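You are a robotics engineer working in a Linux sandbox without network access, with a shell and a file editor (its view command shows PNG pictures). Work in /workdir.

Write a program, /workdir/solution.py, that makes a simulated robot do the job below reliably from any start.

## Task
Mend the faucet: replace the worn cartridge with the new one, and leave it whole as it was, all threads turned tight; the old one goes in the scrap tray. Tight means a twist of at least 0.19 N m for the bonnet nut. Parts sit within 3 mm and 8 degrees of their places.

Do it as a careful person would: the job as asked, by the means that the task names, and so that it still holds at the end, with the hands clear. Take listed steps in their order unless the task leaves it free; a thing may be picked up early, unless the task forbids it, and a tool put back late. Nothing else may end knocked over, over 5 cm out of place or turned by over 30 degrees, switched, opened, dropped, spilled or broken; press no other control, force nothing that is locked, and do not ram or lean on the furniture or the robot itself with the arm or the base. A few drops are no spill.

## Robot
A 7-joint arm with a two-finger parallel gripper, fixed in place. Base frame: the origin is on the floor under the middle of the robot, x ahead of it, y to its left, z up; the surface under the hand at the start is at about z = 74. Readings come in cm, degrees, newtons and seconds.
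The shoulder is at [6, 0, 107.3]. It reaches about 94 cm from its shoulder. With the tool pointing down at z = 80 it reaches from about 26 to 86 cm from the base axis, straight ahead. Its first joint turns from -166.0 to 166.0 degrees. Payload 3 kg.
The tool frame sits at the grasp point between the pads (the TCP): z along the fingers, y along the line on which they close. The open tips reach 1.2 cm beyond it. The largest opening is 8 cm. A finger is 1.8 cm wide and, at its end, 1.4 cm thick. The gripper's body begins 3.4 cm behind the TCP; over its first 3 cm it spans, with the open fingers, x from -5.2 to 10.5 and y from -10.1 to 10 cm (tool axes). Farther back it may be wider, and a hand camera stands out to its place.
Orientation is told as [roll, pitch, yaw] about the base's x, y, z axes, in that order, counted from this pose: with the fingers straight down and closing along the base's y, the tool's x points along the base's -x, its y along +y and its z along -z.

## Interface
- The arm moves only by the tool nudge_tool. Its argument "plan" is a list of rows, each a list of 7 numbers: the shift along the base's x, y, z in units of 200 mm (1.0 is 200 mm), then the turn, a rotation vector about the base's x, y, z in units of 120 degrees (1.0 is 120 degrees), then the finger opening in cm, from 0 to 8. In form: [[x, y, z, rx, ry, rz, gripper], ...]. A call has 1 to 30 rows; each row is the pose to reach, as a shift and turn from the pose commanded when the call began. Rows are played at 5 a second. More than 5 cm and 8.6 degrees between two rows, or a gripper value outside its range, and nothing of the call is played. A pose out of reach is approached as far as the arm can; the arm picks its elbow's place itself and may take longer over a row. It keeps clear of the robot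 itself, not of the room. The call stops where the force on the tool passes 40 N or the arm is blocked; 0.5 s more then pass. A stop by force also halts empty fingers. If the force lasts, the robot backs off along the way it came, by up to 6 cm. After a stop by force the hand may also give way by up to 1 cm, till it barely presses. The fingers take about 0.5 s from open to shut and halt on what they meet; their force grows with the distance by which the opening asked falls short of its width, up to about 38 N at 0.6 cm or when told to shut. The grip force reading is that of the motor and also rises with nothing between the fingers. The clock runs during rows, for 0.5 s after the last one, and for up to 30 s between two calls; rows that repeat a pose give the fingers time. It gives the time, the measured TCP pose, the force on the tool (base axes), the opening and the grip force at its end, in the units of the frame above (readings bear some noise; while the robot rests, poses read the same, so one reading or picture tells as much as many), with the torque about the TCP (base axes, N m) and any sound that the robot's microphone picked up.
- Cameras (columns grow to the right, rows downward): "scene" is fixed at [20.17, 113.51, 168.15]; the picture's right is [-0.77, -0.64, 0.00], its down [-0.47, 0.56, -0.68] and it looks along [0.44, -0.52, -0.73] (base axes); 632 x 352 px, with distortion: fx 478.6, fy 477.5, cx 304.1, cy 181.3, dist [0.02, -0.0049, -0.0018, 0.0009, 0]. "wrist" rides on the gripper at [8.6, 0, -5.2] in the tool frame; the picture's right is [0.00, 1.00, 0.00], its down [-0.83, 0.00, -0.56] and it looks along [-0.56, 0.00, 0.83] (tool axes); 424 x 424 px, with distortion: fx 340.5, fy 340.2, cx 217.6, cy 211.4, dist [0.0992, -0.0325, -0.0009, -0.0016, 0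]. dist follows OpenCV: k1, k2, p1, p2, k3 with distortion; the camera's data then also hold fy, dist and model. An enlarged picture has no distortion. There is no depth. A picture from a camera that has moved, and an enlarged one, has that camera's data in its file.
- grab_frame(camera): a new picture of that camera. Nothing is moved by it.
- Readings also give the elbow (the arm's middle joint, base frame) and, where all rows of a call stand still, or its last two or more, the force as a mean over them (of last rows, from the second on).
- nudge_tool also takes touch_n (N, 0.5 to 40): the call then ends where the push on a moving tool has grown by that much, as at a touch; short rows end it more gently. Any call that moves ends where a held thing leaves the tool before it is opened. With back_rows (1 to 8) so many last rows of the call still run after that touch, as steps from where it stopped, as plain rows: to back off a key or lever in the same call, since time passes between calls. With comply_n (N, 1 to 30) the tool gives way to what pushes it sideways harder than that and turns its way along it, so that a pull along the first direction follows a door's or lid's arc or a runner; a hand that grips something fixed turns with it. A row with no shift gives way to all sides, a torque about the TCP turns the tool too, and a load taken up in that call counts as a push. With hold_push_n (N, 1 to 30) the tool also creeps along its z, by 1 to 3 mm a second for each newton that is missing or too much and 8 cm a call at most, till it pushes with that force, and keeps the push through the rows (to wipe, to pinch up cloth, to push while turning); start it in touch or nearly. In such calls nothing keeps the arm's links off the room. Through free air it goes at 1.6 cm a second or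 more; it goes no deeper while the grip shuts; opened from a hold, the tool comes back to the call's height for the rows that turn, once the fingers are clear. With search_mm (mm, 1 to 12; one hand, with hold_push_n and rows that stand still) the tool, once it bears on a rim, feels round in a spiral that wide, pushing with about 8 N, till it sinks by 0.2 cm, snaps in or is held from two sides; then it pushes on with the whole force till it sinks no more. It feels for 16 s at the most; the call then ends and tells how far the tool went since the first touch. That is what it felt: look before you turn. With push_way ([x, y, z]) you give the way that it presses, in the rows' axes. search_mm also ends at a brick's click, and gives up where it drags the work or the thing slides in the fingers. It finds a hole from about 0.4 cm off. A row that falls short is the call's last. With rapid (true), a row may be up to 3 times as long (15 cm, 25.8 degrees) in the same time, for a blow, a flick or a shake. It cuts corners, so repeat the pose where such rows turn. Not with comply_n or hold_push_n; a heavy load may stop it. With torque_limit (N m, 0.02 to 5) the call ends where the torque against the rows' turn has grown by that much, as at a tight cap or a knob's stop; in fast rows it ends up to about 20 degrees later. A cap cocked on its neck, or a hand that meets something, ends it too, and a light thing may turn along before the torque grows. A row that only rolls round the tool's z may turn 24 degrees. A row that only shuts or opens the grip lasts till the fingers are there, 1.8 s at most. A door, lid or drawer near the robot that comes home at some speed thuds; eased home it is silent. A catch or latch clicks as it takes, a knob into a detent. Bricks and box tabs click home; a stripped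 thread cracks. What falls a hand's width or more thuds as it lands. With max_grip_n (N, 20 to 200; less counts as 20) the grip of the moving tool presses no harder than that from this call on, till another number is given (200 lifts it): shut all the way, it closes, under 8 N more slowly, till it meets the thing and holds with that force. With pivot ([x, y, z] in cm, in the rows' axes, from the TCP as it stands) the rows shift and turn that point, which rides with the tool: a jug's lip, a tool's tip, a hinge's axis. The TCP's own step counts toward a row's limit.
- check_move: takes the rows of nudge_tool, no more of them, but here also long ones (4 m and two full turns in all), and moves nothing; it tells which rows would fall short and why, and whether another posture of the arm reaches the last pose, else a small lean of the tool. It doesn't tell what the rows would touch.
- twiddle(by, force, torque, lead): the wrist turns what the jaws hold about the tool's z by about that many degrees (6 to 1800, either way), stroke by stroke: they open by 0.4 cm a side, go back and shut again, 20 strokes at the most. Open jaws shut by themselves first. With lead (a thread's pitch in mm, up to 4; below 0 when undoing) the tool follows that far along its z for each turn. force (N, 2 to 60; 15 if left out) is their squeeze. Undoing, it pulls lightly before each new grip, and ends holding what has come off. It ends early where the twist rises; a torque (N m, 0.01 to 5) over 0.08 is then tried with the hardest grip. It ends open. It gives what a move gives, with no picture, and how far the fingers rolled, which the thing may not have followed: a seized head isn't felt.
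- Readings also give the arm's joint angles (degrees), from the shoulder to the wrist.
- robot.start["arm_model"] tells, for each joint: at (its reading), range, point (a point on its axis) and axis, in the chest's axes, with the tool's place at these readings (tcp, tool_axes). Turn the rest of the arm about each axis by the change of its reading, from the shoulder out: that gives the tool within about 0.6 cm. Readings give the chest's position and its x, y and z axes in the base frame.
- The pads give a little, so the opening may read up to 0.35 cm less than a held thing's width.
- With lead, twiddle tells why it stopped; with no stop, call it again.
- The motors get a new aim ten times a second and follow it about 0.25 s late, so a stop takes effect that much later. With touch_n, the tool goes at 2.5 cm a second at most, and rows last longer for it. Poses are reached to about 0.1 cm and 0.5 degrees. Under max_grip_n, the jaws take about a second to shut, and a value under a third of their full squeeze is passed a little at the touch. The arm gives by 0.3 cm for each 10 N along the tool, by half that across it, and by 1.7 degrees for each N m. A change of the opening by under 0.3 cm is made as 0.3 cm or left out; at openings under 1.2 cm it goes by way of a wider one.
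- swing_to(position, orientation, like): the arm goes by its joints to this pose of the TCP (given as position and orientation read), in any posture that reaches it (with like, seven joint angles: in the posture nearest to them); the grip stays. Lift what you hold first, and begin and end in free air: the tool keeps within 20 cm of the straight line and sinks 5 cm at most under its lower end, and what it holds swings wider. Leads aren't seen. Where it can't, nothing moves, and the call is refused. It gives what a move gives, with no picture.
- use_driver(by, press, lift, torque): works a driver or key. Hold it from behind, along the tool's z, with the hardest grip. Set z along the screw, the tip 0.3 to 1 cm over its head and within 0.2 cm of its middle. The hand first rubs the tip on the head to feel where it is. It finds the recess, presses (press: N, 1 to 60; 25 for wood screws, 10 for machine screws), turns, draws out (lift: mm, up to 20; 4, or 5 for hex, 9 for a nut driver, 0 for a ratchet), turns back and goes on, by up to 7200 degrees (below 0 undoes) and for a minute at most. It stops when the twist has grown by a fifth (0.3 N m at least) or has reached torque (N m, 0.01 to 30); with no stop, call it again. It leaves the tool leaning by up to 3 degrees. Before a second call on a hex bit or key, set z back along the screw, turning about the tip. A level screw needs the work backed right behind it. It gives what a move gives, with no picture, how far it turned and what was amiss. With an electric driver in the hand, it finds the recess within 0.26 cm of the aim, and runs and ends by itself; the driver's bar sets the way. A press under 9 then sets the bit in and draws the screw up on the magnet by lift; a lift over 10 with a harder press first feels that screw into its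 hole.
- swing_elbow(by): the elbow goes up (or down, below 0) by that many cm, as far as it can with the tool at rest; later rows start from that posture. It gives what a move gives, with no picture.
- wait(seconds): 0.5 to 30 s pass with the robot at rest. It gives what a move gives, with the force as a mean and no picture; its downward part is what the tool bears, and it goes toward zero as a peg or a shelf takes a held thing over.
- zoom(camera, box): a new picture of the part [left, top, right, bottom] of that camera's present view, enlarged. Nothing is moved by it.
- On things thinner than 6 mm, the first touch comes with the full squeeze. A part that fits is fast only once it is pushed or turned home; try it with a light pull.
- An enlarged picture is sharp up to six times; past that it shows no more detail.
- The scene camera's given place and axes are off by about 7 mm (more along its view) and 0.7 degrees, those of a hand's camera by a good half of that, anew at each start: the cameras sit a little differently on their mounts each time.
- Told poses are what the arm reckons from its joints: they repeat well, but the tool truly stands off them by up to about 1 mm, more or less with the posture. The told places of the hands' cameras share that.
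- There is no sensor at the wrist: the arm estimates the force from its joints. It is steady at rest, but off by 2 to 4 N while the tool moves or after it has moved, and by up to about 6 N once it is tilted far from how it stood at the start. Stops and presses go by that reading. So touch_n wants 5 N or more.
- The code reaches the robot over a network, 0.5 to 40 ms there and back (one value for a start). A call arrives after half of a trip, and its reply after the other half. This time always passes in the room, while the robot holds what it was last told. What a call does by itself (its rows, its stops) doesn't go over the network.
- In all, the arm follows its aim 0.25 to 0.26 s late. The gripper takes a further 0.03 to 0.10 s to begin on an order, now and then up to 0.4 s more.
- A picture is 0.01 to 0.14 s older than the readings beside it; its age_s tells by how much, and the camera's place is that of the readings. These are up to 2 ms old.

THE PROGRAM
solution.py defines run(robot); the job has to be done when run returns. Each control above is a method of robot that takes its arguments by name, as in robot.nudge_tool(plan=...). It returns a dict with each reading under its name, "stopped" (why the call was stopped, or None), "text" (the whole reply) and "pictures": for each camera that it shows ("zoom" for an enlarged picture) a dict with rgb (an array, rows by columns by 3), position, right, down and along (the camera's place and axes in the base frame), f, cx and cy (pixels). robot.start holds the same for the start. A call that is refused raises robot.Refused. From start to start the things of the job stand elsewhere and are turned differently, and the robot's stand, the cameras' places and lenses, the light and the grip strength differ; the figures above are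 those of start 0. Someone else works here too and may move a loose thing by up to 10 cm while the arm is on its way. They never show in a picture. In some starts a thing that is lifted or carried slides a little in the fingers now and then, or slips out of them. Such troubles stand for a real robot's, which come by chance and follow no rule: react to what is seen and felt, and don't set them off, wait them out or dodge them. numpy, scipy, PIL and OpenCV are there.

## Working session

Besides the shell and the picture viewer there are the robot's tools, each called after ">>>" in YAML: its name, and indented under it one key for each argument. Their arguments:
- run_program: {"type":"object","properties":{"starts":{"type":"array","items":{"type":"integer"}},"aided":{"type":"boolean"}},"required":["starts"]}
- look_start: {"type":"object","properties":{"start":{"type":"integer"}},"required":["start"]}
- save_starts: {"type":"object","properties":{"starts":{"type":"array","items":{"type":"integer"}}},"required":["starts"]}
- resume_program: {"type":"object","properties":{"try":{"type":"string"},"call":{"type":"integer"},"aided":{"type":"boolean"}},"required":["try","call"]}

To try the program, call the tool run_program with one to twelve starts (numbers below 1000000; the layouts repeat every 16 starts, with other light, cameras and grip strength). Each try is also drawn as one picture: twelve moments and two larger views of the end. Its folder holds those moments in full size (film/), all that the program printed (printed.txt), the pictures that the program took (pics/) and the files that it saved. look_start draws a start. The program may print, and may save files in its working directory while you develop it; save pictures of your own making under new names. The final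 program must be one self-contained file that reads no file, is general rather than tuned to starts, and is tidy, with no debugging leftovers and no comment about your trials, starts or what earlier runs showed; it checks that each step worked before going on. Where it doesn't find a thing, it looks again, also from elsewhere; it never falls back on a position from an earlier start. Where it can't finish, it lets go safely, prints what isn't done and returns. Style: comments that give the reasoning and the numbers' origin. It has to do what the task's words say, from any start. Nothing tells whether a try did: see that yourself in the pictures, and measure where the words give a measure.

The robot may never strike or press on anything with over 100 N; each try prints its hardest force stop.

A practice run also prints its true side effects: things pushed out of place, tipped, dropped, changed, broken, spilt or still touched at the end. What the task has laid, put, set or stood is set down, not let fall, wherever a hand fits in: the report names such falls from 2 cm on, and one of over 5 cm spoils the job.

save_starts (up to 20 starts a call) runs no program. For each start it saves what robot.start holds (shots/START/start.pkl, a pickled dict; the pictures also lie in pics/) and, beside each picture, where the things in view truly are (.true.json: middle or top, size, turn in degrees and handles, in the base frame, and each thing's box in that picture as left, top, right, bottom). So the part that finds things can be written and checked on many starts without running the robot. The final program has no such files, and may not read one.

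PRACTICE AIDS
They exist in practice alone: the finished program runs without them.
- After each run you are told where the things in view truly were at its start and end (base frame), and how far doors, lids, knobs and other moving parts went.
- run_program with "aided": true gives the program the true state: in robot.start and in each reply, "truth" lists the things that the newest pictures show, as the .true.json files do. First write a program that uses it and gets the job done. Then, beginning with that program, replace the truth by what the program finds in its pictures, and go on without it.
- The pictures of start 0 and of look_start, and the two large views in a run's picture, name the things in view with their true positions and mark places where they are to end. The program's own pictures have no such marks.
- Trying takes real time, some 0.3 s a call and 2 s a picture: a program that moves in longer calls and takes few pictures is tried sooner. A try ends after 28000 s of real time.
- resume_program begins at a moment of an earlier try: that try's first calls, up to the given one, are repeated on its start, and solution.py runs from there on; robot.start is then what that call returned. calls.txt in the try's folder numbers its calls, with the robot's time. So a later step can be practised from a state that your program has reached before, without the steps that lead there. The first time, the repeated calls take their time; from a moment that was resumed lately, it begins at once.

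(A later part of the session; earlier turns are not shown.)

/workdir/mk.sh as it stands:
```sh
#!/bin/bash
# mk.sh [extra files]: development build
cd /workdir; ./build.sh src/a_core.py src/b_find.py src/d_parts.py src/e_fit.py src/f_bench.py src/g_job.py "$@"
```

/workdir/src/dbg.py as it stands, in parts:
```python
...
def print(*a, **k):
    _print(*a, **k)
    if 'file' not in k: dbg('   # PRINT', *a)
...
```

```bash
cd /workdir && grep -n "STOP" runs/045_start118/log.txt | grep -v -E "feel_to|unscrew|left the tool" | sed 's/J \[[^]]*\]//' | cut -c1-300; for s in 92822 214; do echo == $s; awk '$1>=40 && $1<=190 {printf "%s:%.1f%s ", $1, $2-t, substr($4,1,1)} {t=$2}' runs/047_start$s/calls.txt; echo; done
cat > solution.py <<'E'
def run(robot):
    s = robot.start
    print({k: s.get(k) for k in ('t', 'position', 'grip_width', 'contact_force', 'stopped')})
    print([l for l in s['text'].split('\n') if 'stop' in l])
E
```

```text
673:422 grip<pick<bring<one {'max_grip_n': 200} t 732.9 p [-15.9, 60.23, 75.88] o [-0.3, -0.2, 88.8] e [-0.02  0.04  0.05] F [0.0, 1.0, 0.7] Tz -0.03 w 4.0 39.1  STOP stopped in row 1: the force on the tool passed its limit at 40 N (the readi 
== 92822
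40:2.1n 41:0.1g 42:2.0n 43:1.7n 44:5.6s 45:4.6n 46:0.9n 47:0.1g 48:0.1z 49:2.6n 50:0.0z 51:3.3n 52:0.0z 53:3.7n 54:0.0g 55:0.2z 56:5.4n 57:0.0z 58:3.7n 59:0.0z 60:8.4n 61:0.0z 62:2.5n 63:2.5n 64:2.1n 65:1.3n 66:1.6n 67:0.9n 68:0.0z 69:3.7n 70:0.0z 71:2.0n 72:2.5n 73:2.8n 74:0.8n 75:1.3n 76:1.3n 77:2.4n 78:0.1z 79:3.6n 80:0.1z 81:1.4n 82:2.5n 83:2.1n 84:1.3n 85:1.6n 86:1.7n 87:0.0z 88:3.7n 89:0.0z 90:1.8n 91:2.6n 92:3.0n 93:0.7n 94:1.3n 95:1.3n 96:1.8n 97:0.1z 98:3.6n 99:0.0z 100:1.3n 101:2.6n 102:1.3n 103:1.3n 104:1.7n 105:1.0n 106:0.0z 107:4.1n 108:0.1z 109:1.6n 110:2.6n 111:2.5n 112:0.7n 113:1.4n 114:1.3n 115:2.0n 116:0.0z 117:4.1n 118:0.0z 119:1.7n 120:2.6n 121:1.5n 122:1.3n 123:1.4n 124:2.3n 125:1.3n 126:2.1n 127:4.6n 128:1.8n 129:1.7n 130:0.7n 131:1.4n 132:4.5n 133:2.9n 134:1.4n 135:2.1n 136:4.5n 137:1.8n 138:1.5n 139:0.7n 140:1.3n 141:4.5n 142:3.0n 143:1.3n 144:2.1n 145:4.5n 146:1.8n 147:1.5n 148:0.7n 149:1.4n 150:4.5n 151:3.1n 152:1.4n 153:2.1n 154:4.5n 155:1.7n 156:1.6n 157:0.7n 158:1.3n 159:4.5n 160:3.0n 161:1.3n 162:2.1n 163:4.5n 164:1.8n 165:2.5n 166:1.5n 167:1.6n 168:0.0z 169:4.8n 170:2.4n 171:0.0z 172:1.8n 173:2.5n 174:2.8n 175:0.7n 176:1.4n 177:1.3n 178:1.6n 179:0.0z 180:4.1n 181:0.0z 182:1.7n 183:2.5n 184:1.4n 185:1.3n 186:1.5n 187:1.3n 188:0.1z 189:3.9n 190:0.1z 
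== 214
40:2.1n 41:0.1g 42:1.9n 43:1.8n 44:5.1s 45:4.6n 46:1.1n 47:0.1g 48:0.1z 49:2.7n 50:0.0z 51:3.2n 52:0.1z 53:3.9n 54:0.0g 55:0.2z 56:5.4n 57:0.0z 58:3.1n 59:0.0z 60:8.7n 61:0.0z 62:2.5n 63:2.6n 64:1.9n 65:1.8n 66:1.7n 67:1.0n 68:0.0z 69:3.6n 70:0.0z 71:2.0n 72:2.6n 73:2.9n 74:0.8n 75:1.3n 76:1.4n 77:2.2n 78:0.0z 79:3.5n 80:0.1z 81:1.4n 82:2.5n 83:2.2n 84:1.3n 85:1.7n 86:1.8n 87:0.0z 88:3.5n 89:0.1z 90:1.8n 91:2.5n 92:2.9n 93:0.7n 94:1.4n 95:1.3n 96:2.0n 97:0.1z 98:3.4n 99:0.1z 100:1.5n 101:2.5n 102:1.4n 103:1.3n 104:1.5n 105:1.0n 106:0.0z 107:4.2n 108:0.0z 109:1.7n 110:2.6n 111:2.8n 112:0.8n 113:1.3n 114:1.4n 115:2.4n 116:0.0z 117:4.1n 118:0.0z 119:1.6n 120:2.5n 121:1.6n 122:1.3n 123:1.4n 124:2.3n 125:1.3n 126:2.2n 127:4.5n 128:1.8n 129:1.4n 130:0.8n 131:1.3n 132:4.5n 133:3.3n 134:1.4n 135:2.1n 136:4.6n 137:1.7n 138:1.5n 139:0.8n 140:1.3n 141:4.5n 142:3.2n 143:1.3n 144:2.2n 145:4.5n 146:1.7n 147:1.6n 148:0.7n 149:1.8n 150:4.5n 151:3.2n 152:1.3n 153:2.1n 154:4.6n 155:1.7n 156:1.5n 157:0.7n 158:1.4n 159:4.5n 160:3.0n 161:1.3n 162:2.1n 163:4.6n 164:1.7n 165:2.6n 166:1.7n 167:1.6n 168:0.0z 169:4.8n 170:2.4n 171:0.0z 172:1.8n 173:2.5n 174:2.8n 175:0.8n 176:1.3n 177:1.3n 178:1.8n 179:0.1z 180:4.0n 181:0.1z 182:1.5n 183:2.5n 184:1.3n 185:1.4n 186:1.7n 187:1.4n 188:0.0z 189:4.2n 190:0.0z 
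```

>>> resume_program:
  try: "047_start92822"
  call: 64

```text
start 92822: the program ran to its end; ended at 99 s after 0 calls; force stops 0; side effects: none; picture: runs/049_start92822/film.png
truly, at the start (base frame, cm): new cartridge middle [12.8, 78.9, 78.1], turned 106.0 degrees; faucet handle middle [0.0, 66.4, 93.2], turned 0.0 degrees; trim dome middle [0.0, 70.0, 88.7], turned 0.0 degrees; scrap tray top [33.0, 71.0, 74.4], turned 0.0 degrees
truly, at the end (base frame, cm): new cartridge middle [12.8, 78.9, 78.1], turned 106.0 degrees; faucet handle middle [0.0, 66.4, 93.2], turned 0.0 degrees; trim dome middle [0.0, 70.0, 88.7], turned 0.0 degrees; scrap tray top [33.0, 71.0, 74.4], turned 0.0 degrees; leaflet middle [-21.7, 98.8, 87.3], turned 5.0 degrees; scrap tray middle [33.0, 71.0, 75.5], turned 0.0 degrees
{'t': 98.5, 'position': [-0.05, 70.13, 93.89], 'grip_width': 6.2, 'contact_force': [-0.6, 0.3, 0.9], 'stopped': None}
[]
```

>>> resume_program:
  try: "047_start92822"
  call: 165

```text
start 92822: the program ran to its end; ended at 292 s after 0 calls; force stops 0; side effects: faucet nut is still touched; picture: runs/050_start92822/film.png
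truly, at the start (base frame, cm): new cartridge middle [12.8, 78.9, 78.1], turned 106.0 degrees; faucet handle middle [0.0, 66.4, 93.2], turned 0.0 degrees; trim dome middle [0.0, 70.0, 88.7], turned 0.0 degrees; scrap tray top [33.0, 71.0, 74.4], turned 0.0 degrees
truly, at the end (base frame, cm): new cartridge middle [12.8, 78.9, 78.1], turned 106.0 degrees; limit ring middle [-7.9, 44.1, 74.4], turned 0.0 degrees; faucet handle middle [-15.9, 56.2, 75.3], turned 0.0 degrees; bonnet nut middle [0.1, 70.0, 89.4], turned 121.0 degrees; trim dome middle [16.1, 60.0, 77.2], turned 0.0 degrees; worn cartridge middle [0.0, 70.0, 89.8], turned 0.0 degrees; scrap tray top [33.0, 71.0, 74.4], turned 0.0 degrees; leaflet middle [-21.7, 98.8, 87.3], turned 5.0 degrees; scrap tray middle [33.0, 71.0, 75.5], turned 0.0 degrees
{'t': 291.6, 'position': [-0.01, 69.99, 92.1], 'grip_width': 4.68, 'contact_force': [0.3, -0.4, -2.4], 'stopped': None}
[]
```

>>> resume_program:
  try: "047_start92822"
  call: 230

```text
start 92822: the program ran to its end; ended at 392 s after 0 calls; force stops 0; side effects: faucet cartridge is still touched; picture: runs/051_start92822/film.png
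truly, at the start (base frame, cm): new cartridge middle [12.8, 78.9, 78.1], turned 106.0 degrees; faucet handle middle [0.0, 66.4, 93.2], turned 0.0 degrees; trim dome middle [0.0, 70.0, 88.7], turned 0.0 degrees; scrap tray top [33.0, 71.0, 74.4], turned 0.0 degrees
truly, at the end (base frame, cm): new cartridge middle [12.8, 78.9, 78.1], turned 105.0 degrees; pressure ring middle [-28.0, 59.9, 74.4], turned -1.0 degrees; limit ring middle [-7.9, 44.1, 74.4], turned 0.0 degrees; faucet handle middle [-15.9, 56.2, 75.3], turned 0.0 degrees; bonnet nut middle [8.2, 43.9, 76.4], turned -54.0 degrees; trim dome middle [16.1, 60.0, 77.2], turned 0.0 degrees; worn cartridge middle [33.1, 71.0, 78.5], turned 0.0 degrees; scrap tray top [33.0, 71.0, 74.4], turned 0.0 degrees; scrap tray middle [33.0, 71.0, 75.5], turned 0.0 degrees; leaflet middle [-21.7, 98.8, 87.3], turned 5.0 degrees; tape measure middle [42.0, 108.0, 77.3], turned -5.0 degrees
{'t': 392.4, 'position': [12.78, 78.98, 79.02], 'grip_width': 2.3, 'contact_force': [-0.2, -0.2, 1.0], 'stopped': None}
[]
```

>>> resume_program:
  try: "047_start92822"
  call: 231
  aided: true

```text
start 92822: the program ran to its end; ended at 392 s after 0 calls; force stops 0; side effects: faucet cartridge is still touched; picture: runs/052_start92822/film.png
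truly, at the start (base frame, cm): new cartridge middle [12.8, 78.9, 78.1], turned 106.0 degrees; faucet handle middle [0.0, 66.4, 93.2], turned 0.0 degrees; trim dome middle [0.0, 70.0, 88.7], turned 0.0 degrees; scrap tray top [33.0, 71.0, 74.4], turned 0.0 degrees
truly, at the end (base frame, cm): new cartridge middle [12.8, 78.9, 84.0], turned 106.0 degrees; pressure ring middle [-28.0, 59.9, 74.4], turned 0.0 degrees; limit ring middle [-7.9, 44.0, 74.4], turned 0.0 degrees; faucet handle middle [-15.9, 56.2, 75.3], turned 0.0 degrees; bonnet nut middle [8.0, 43.9, 76.4], turned -54.0 degrees; trim dome middle [16.1, 59.9, 77.2], turned 0.0 degrees; worn cartridge middle [33.0, 71.1, 78.5], turned 0.0 degrees; scrap tray top [33.0, 71.0, 74.4], turned 0.0 degrees; scrap tray middle [33.0, 71.0, 75.5], turned 0.0 degrees; leaflet middle [-21.7, 98.8, 87.3], turned 5.0 degrees; tape measure middle [42.0, 108.0, 77.3], turned -5.0 degrees
{'t': 392.4, 'position': [12.71, 78.96, 84.97], 'grip_width': 2.3, 'contact_force': [0.0, -0.7, -1.5], 'stopped': None}
['stops so far: 1, the hardest at 40 N']
```

```bash
cd /workdir && for r in 047 048 050 051; do echo == $r; wc -l < runs/${r}_start92822/calls.txt; grep -E "^(64|100|130|165|200|230|231) " runs/${r}_start92822/calls.txt | tr '\n' ';'; echo; done
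```

```text
== 047
549
64 98.5 s nudge_tool;100 154.7 s nudge_tool;130 206.0 s nudge_tool;165 289.5 s nudge_tool;200 346.7 s zoom;230 391.1 s nudge_tool;231 392.4 s nudge_tool;
== 048
233
64 98.5 s nudge_tool;100 154.7 s nudge_tool;130 206.0 s nudge_tool;165 289.5 s nudge_tool;200 346.7 s zoom;230 391.1 s nudge_tool;231 392.4 s nudge_tool;
== 050
165
64 98.5 s nudge_tool;100 154.7 s nudge_tool;130 207.0 s nudge_tool;165 291.6 s nudge_tool;
== 051
230
64 98.5 s nudge_tool;100 154.7 s nudge_tool;130 206.0 s nudge_tool;165 291.6 s nudge_tool;200 348.1 s zoom;230 392.4 s nudge_tool;
```

```bash
cd /workdir && ./mk.sh && cmp solution.py tmp/final_047.py && cmp solution.py runs/046_start200/solution.py && cmp solution.py runs/047_start104223/solution.py && echo IDENTICAL; grep -n -E "truth|open\(|pickle|dbg|^import|^from" solution.py; cat runs/04[67]_*/printed.txt | sed 's/[0-9.]* N m/X/' | sort | uniq -c; grep -l slipped runs/04[67]_*/printed.txt | wc -l; grep -h holds runs/04[67]_*/printed.txt | sort | sed -n '1p;$p'; python - <<'E'
from PIL import Image, ImageDraw
W=Image.new('RGB',(640*3,356*4))
for i,s in enumerate([212,213,214,215,1316,2717,4118,5519,70020,81421,92822,104223]):
    c=Image.open(f'runs/047_start{s}/film.png').convert('RGB').crop((0,622,640,978))
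    ImageDraw.Draw(c).text((5,5),str(s),fill=(255,255,0)); W.paste(c,(640*(i%3),356*(i//3)))
W.save('tmp/ends047.png')
E
```

```text
built 1699 lines
IDENTICAL
14:from contextlib import suppress
15:from dataclasses import dataclass
16:from functools import partial
17:from itertools import combinations, product
19:import cv2
20:import numpy as np
21:from scipy.optimize import least_squares
22:from scipy.spatial.transform import Rotation
      1 the arm was stopped on its way; trying again
     24 the bonnet nut holds X
     24 the faucet is mended
      5 the fingers missed the worn cartridge; trying again
      1 the hand met something over the limit ring; trying again
      1 the handle is no longer where it was; trying again
      2 the handle slipped out of the fingers; trying again
      1 the limit ring is no longer where it was; trying again
      5 the new cartridge slipped out of the fingers; trying again
      3 the pressure ring is no longer where it was; trying again
      2 the pressure ring slipped out of the fingers; trying again
      2 the worn cartridge slipped out of the fingers; trying again
7
the bonnet nut holds 0.29 N m
the bonnet nut holds 0.56 N m
```

View /workdir/tmp/ends047.png

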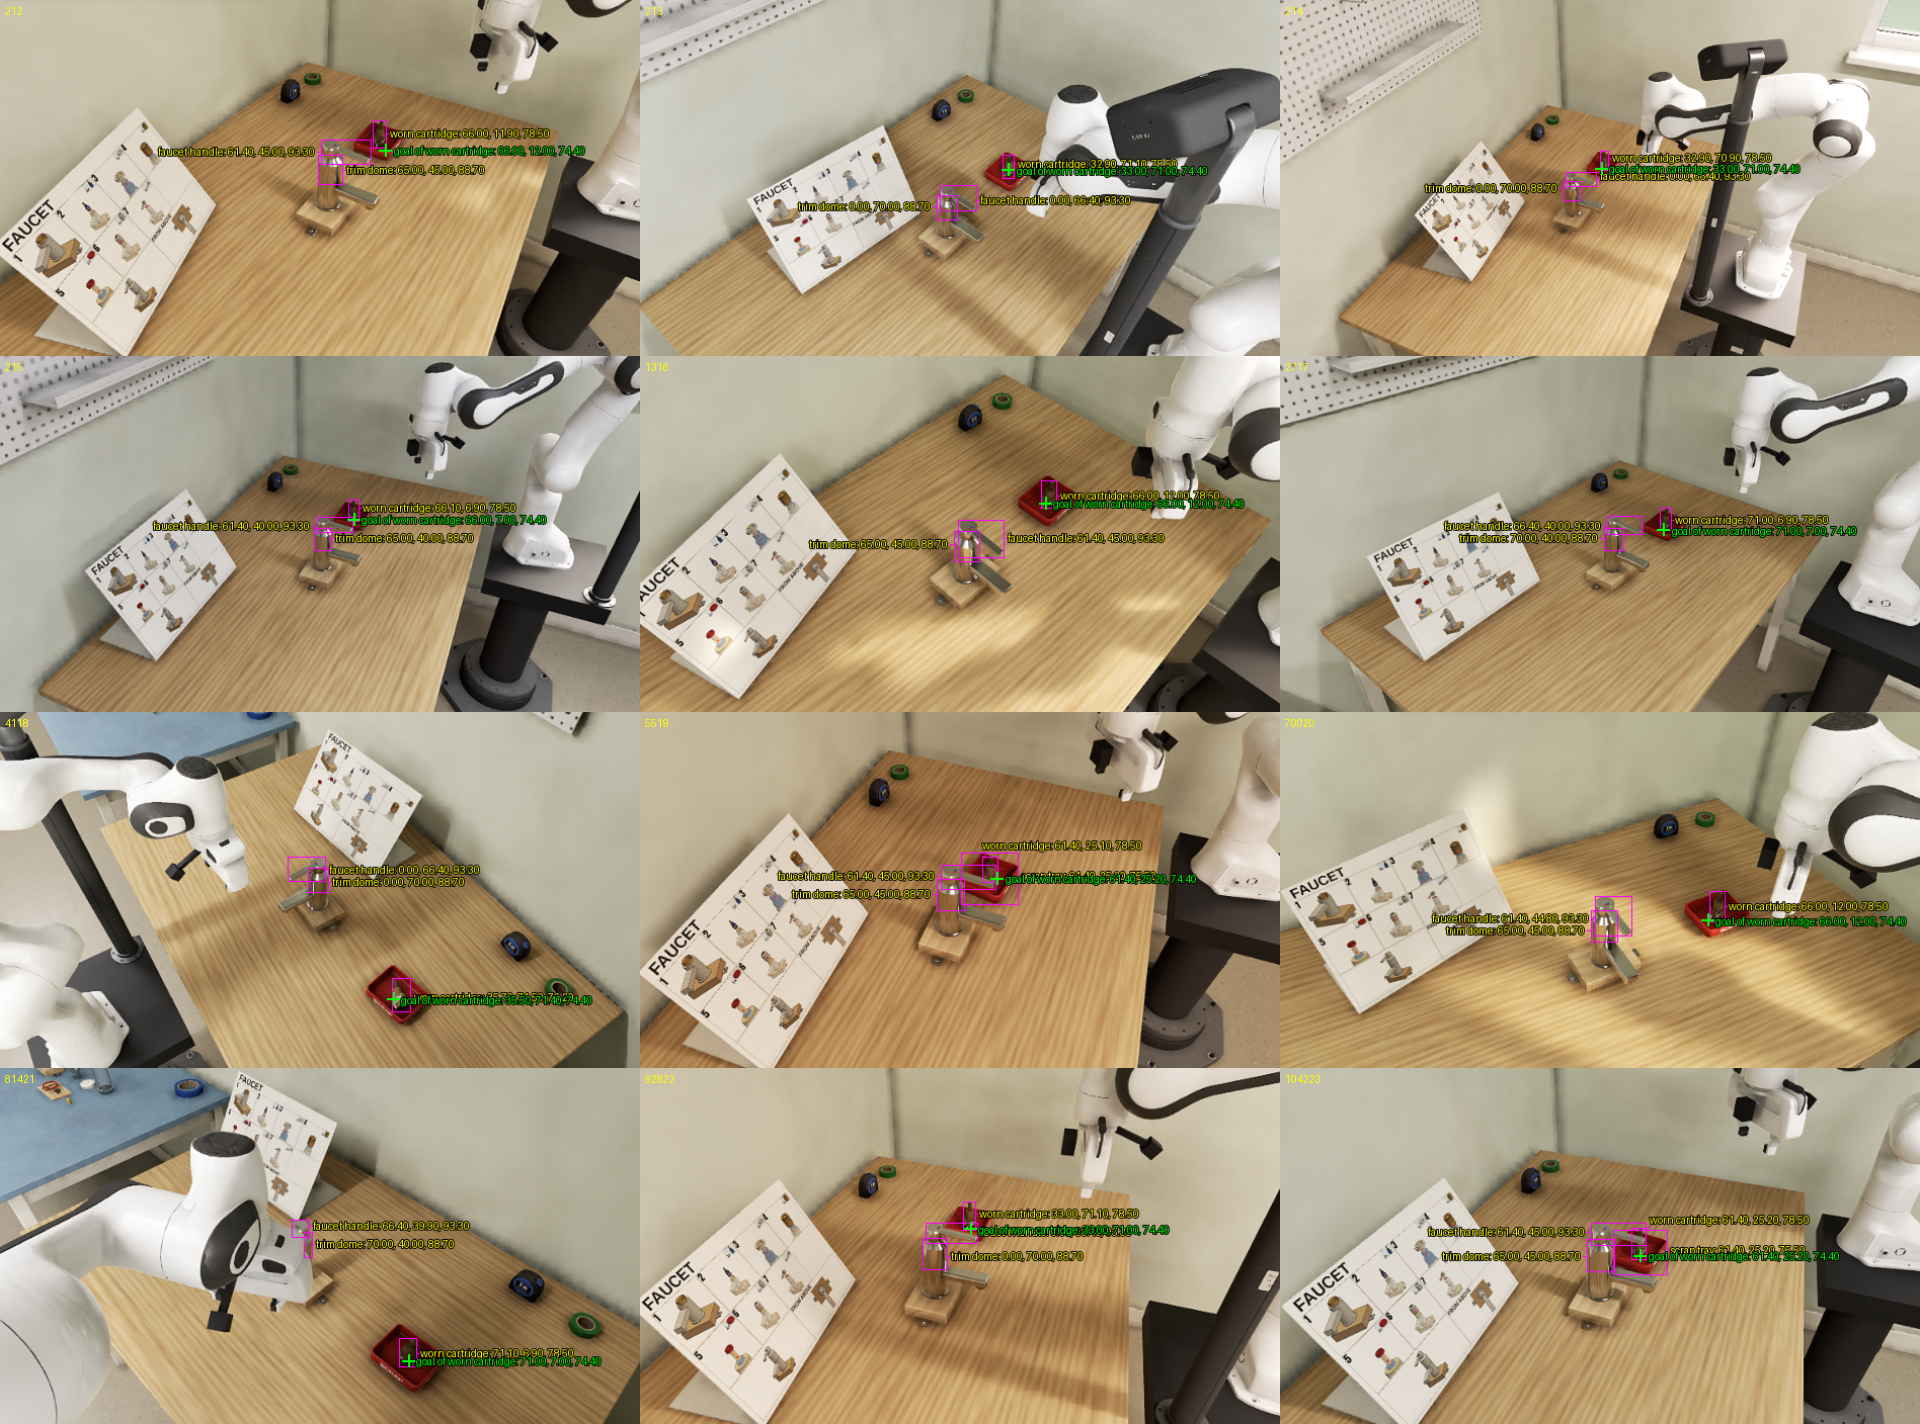

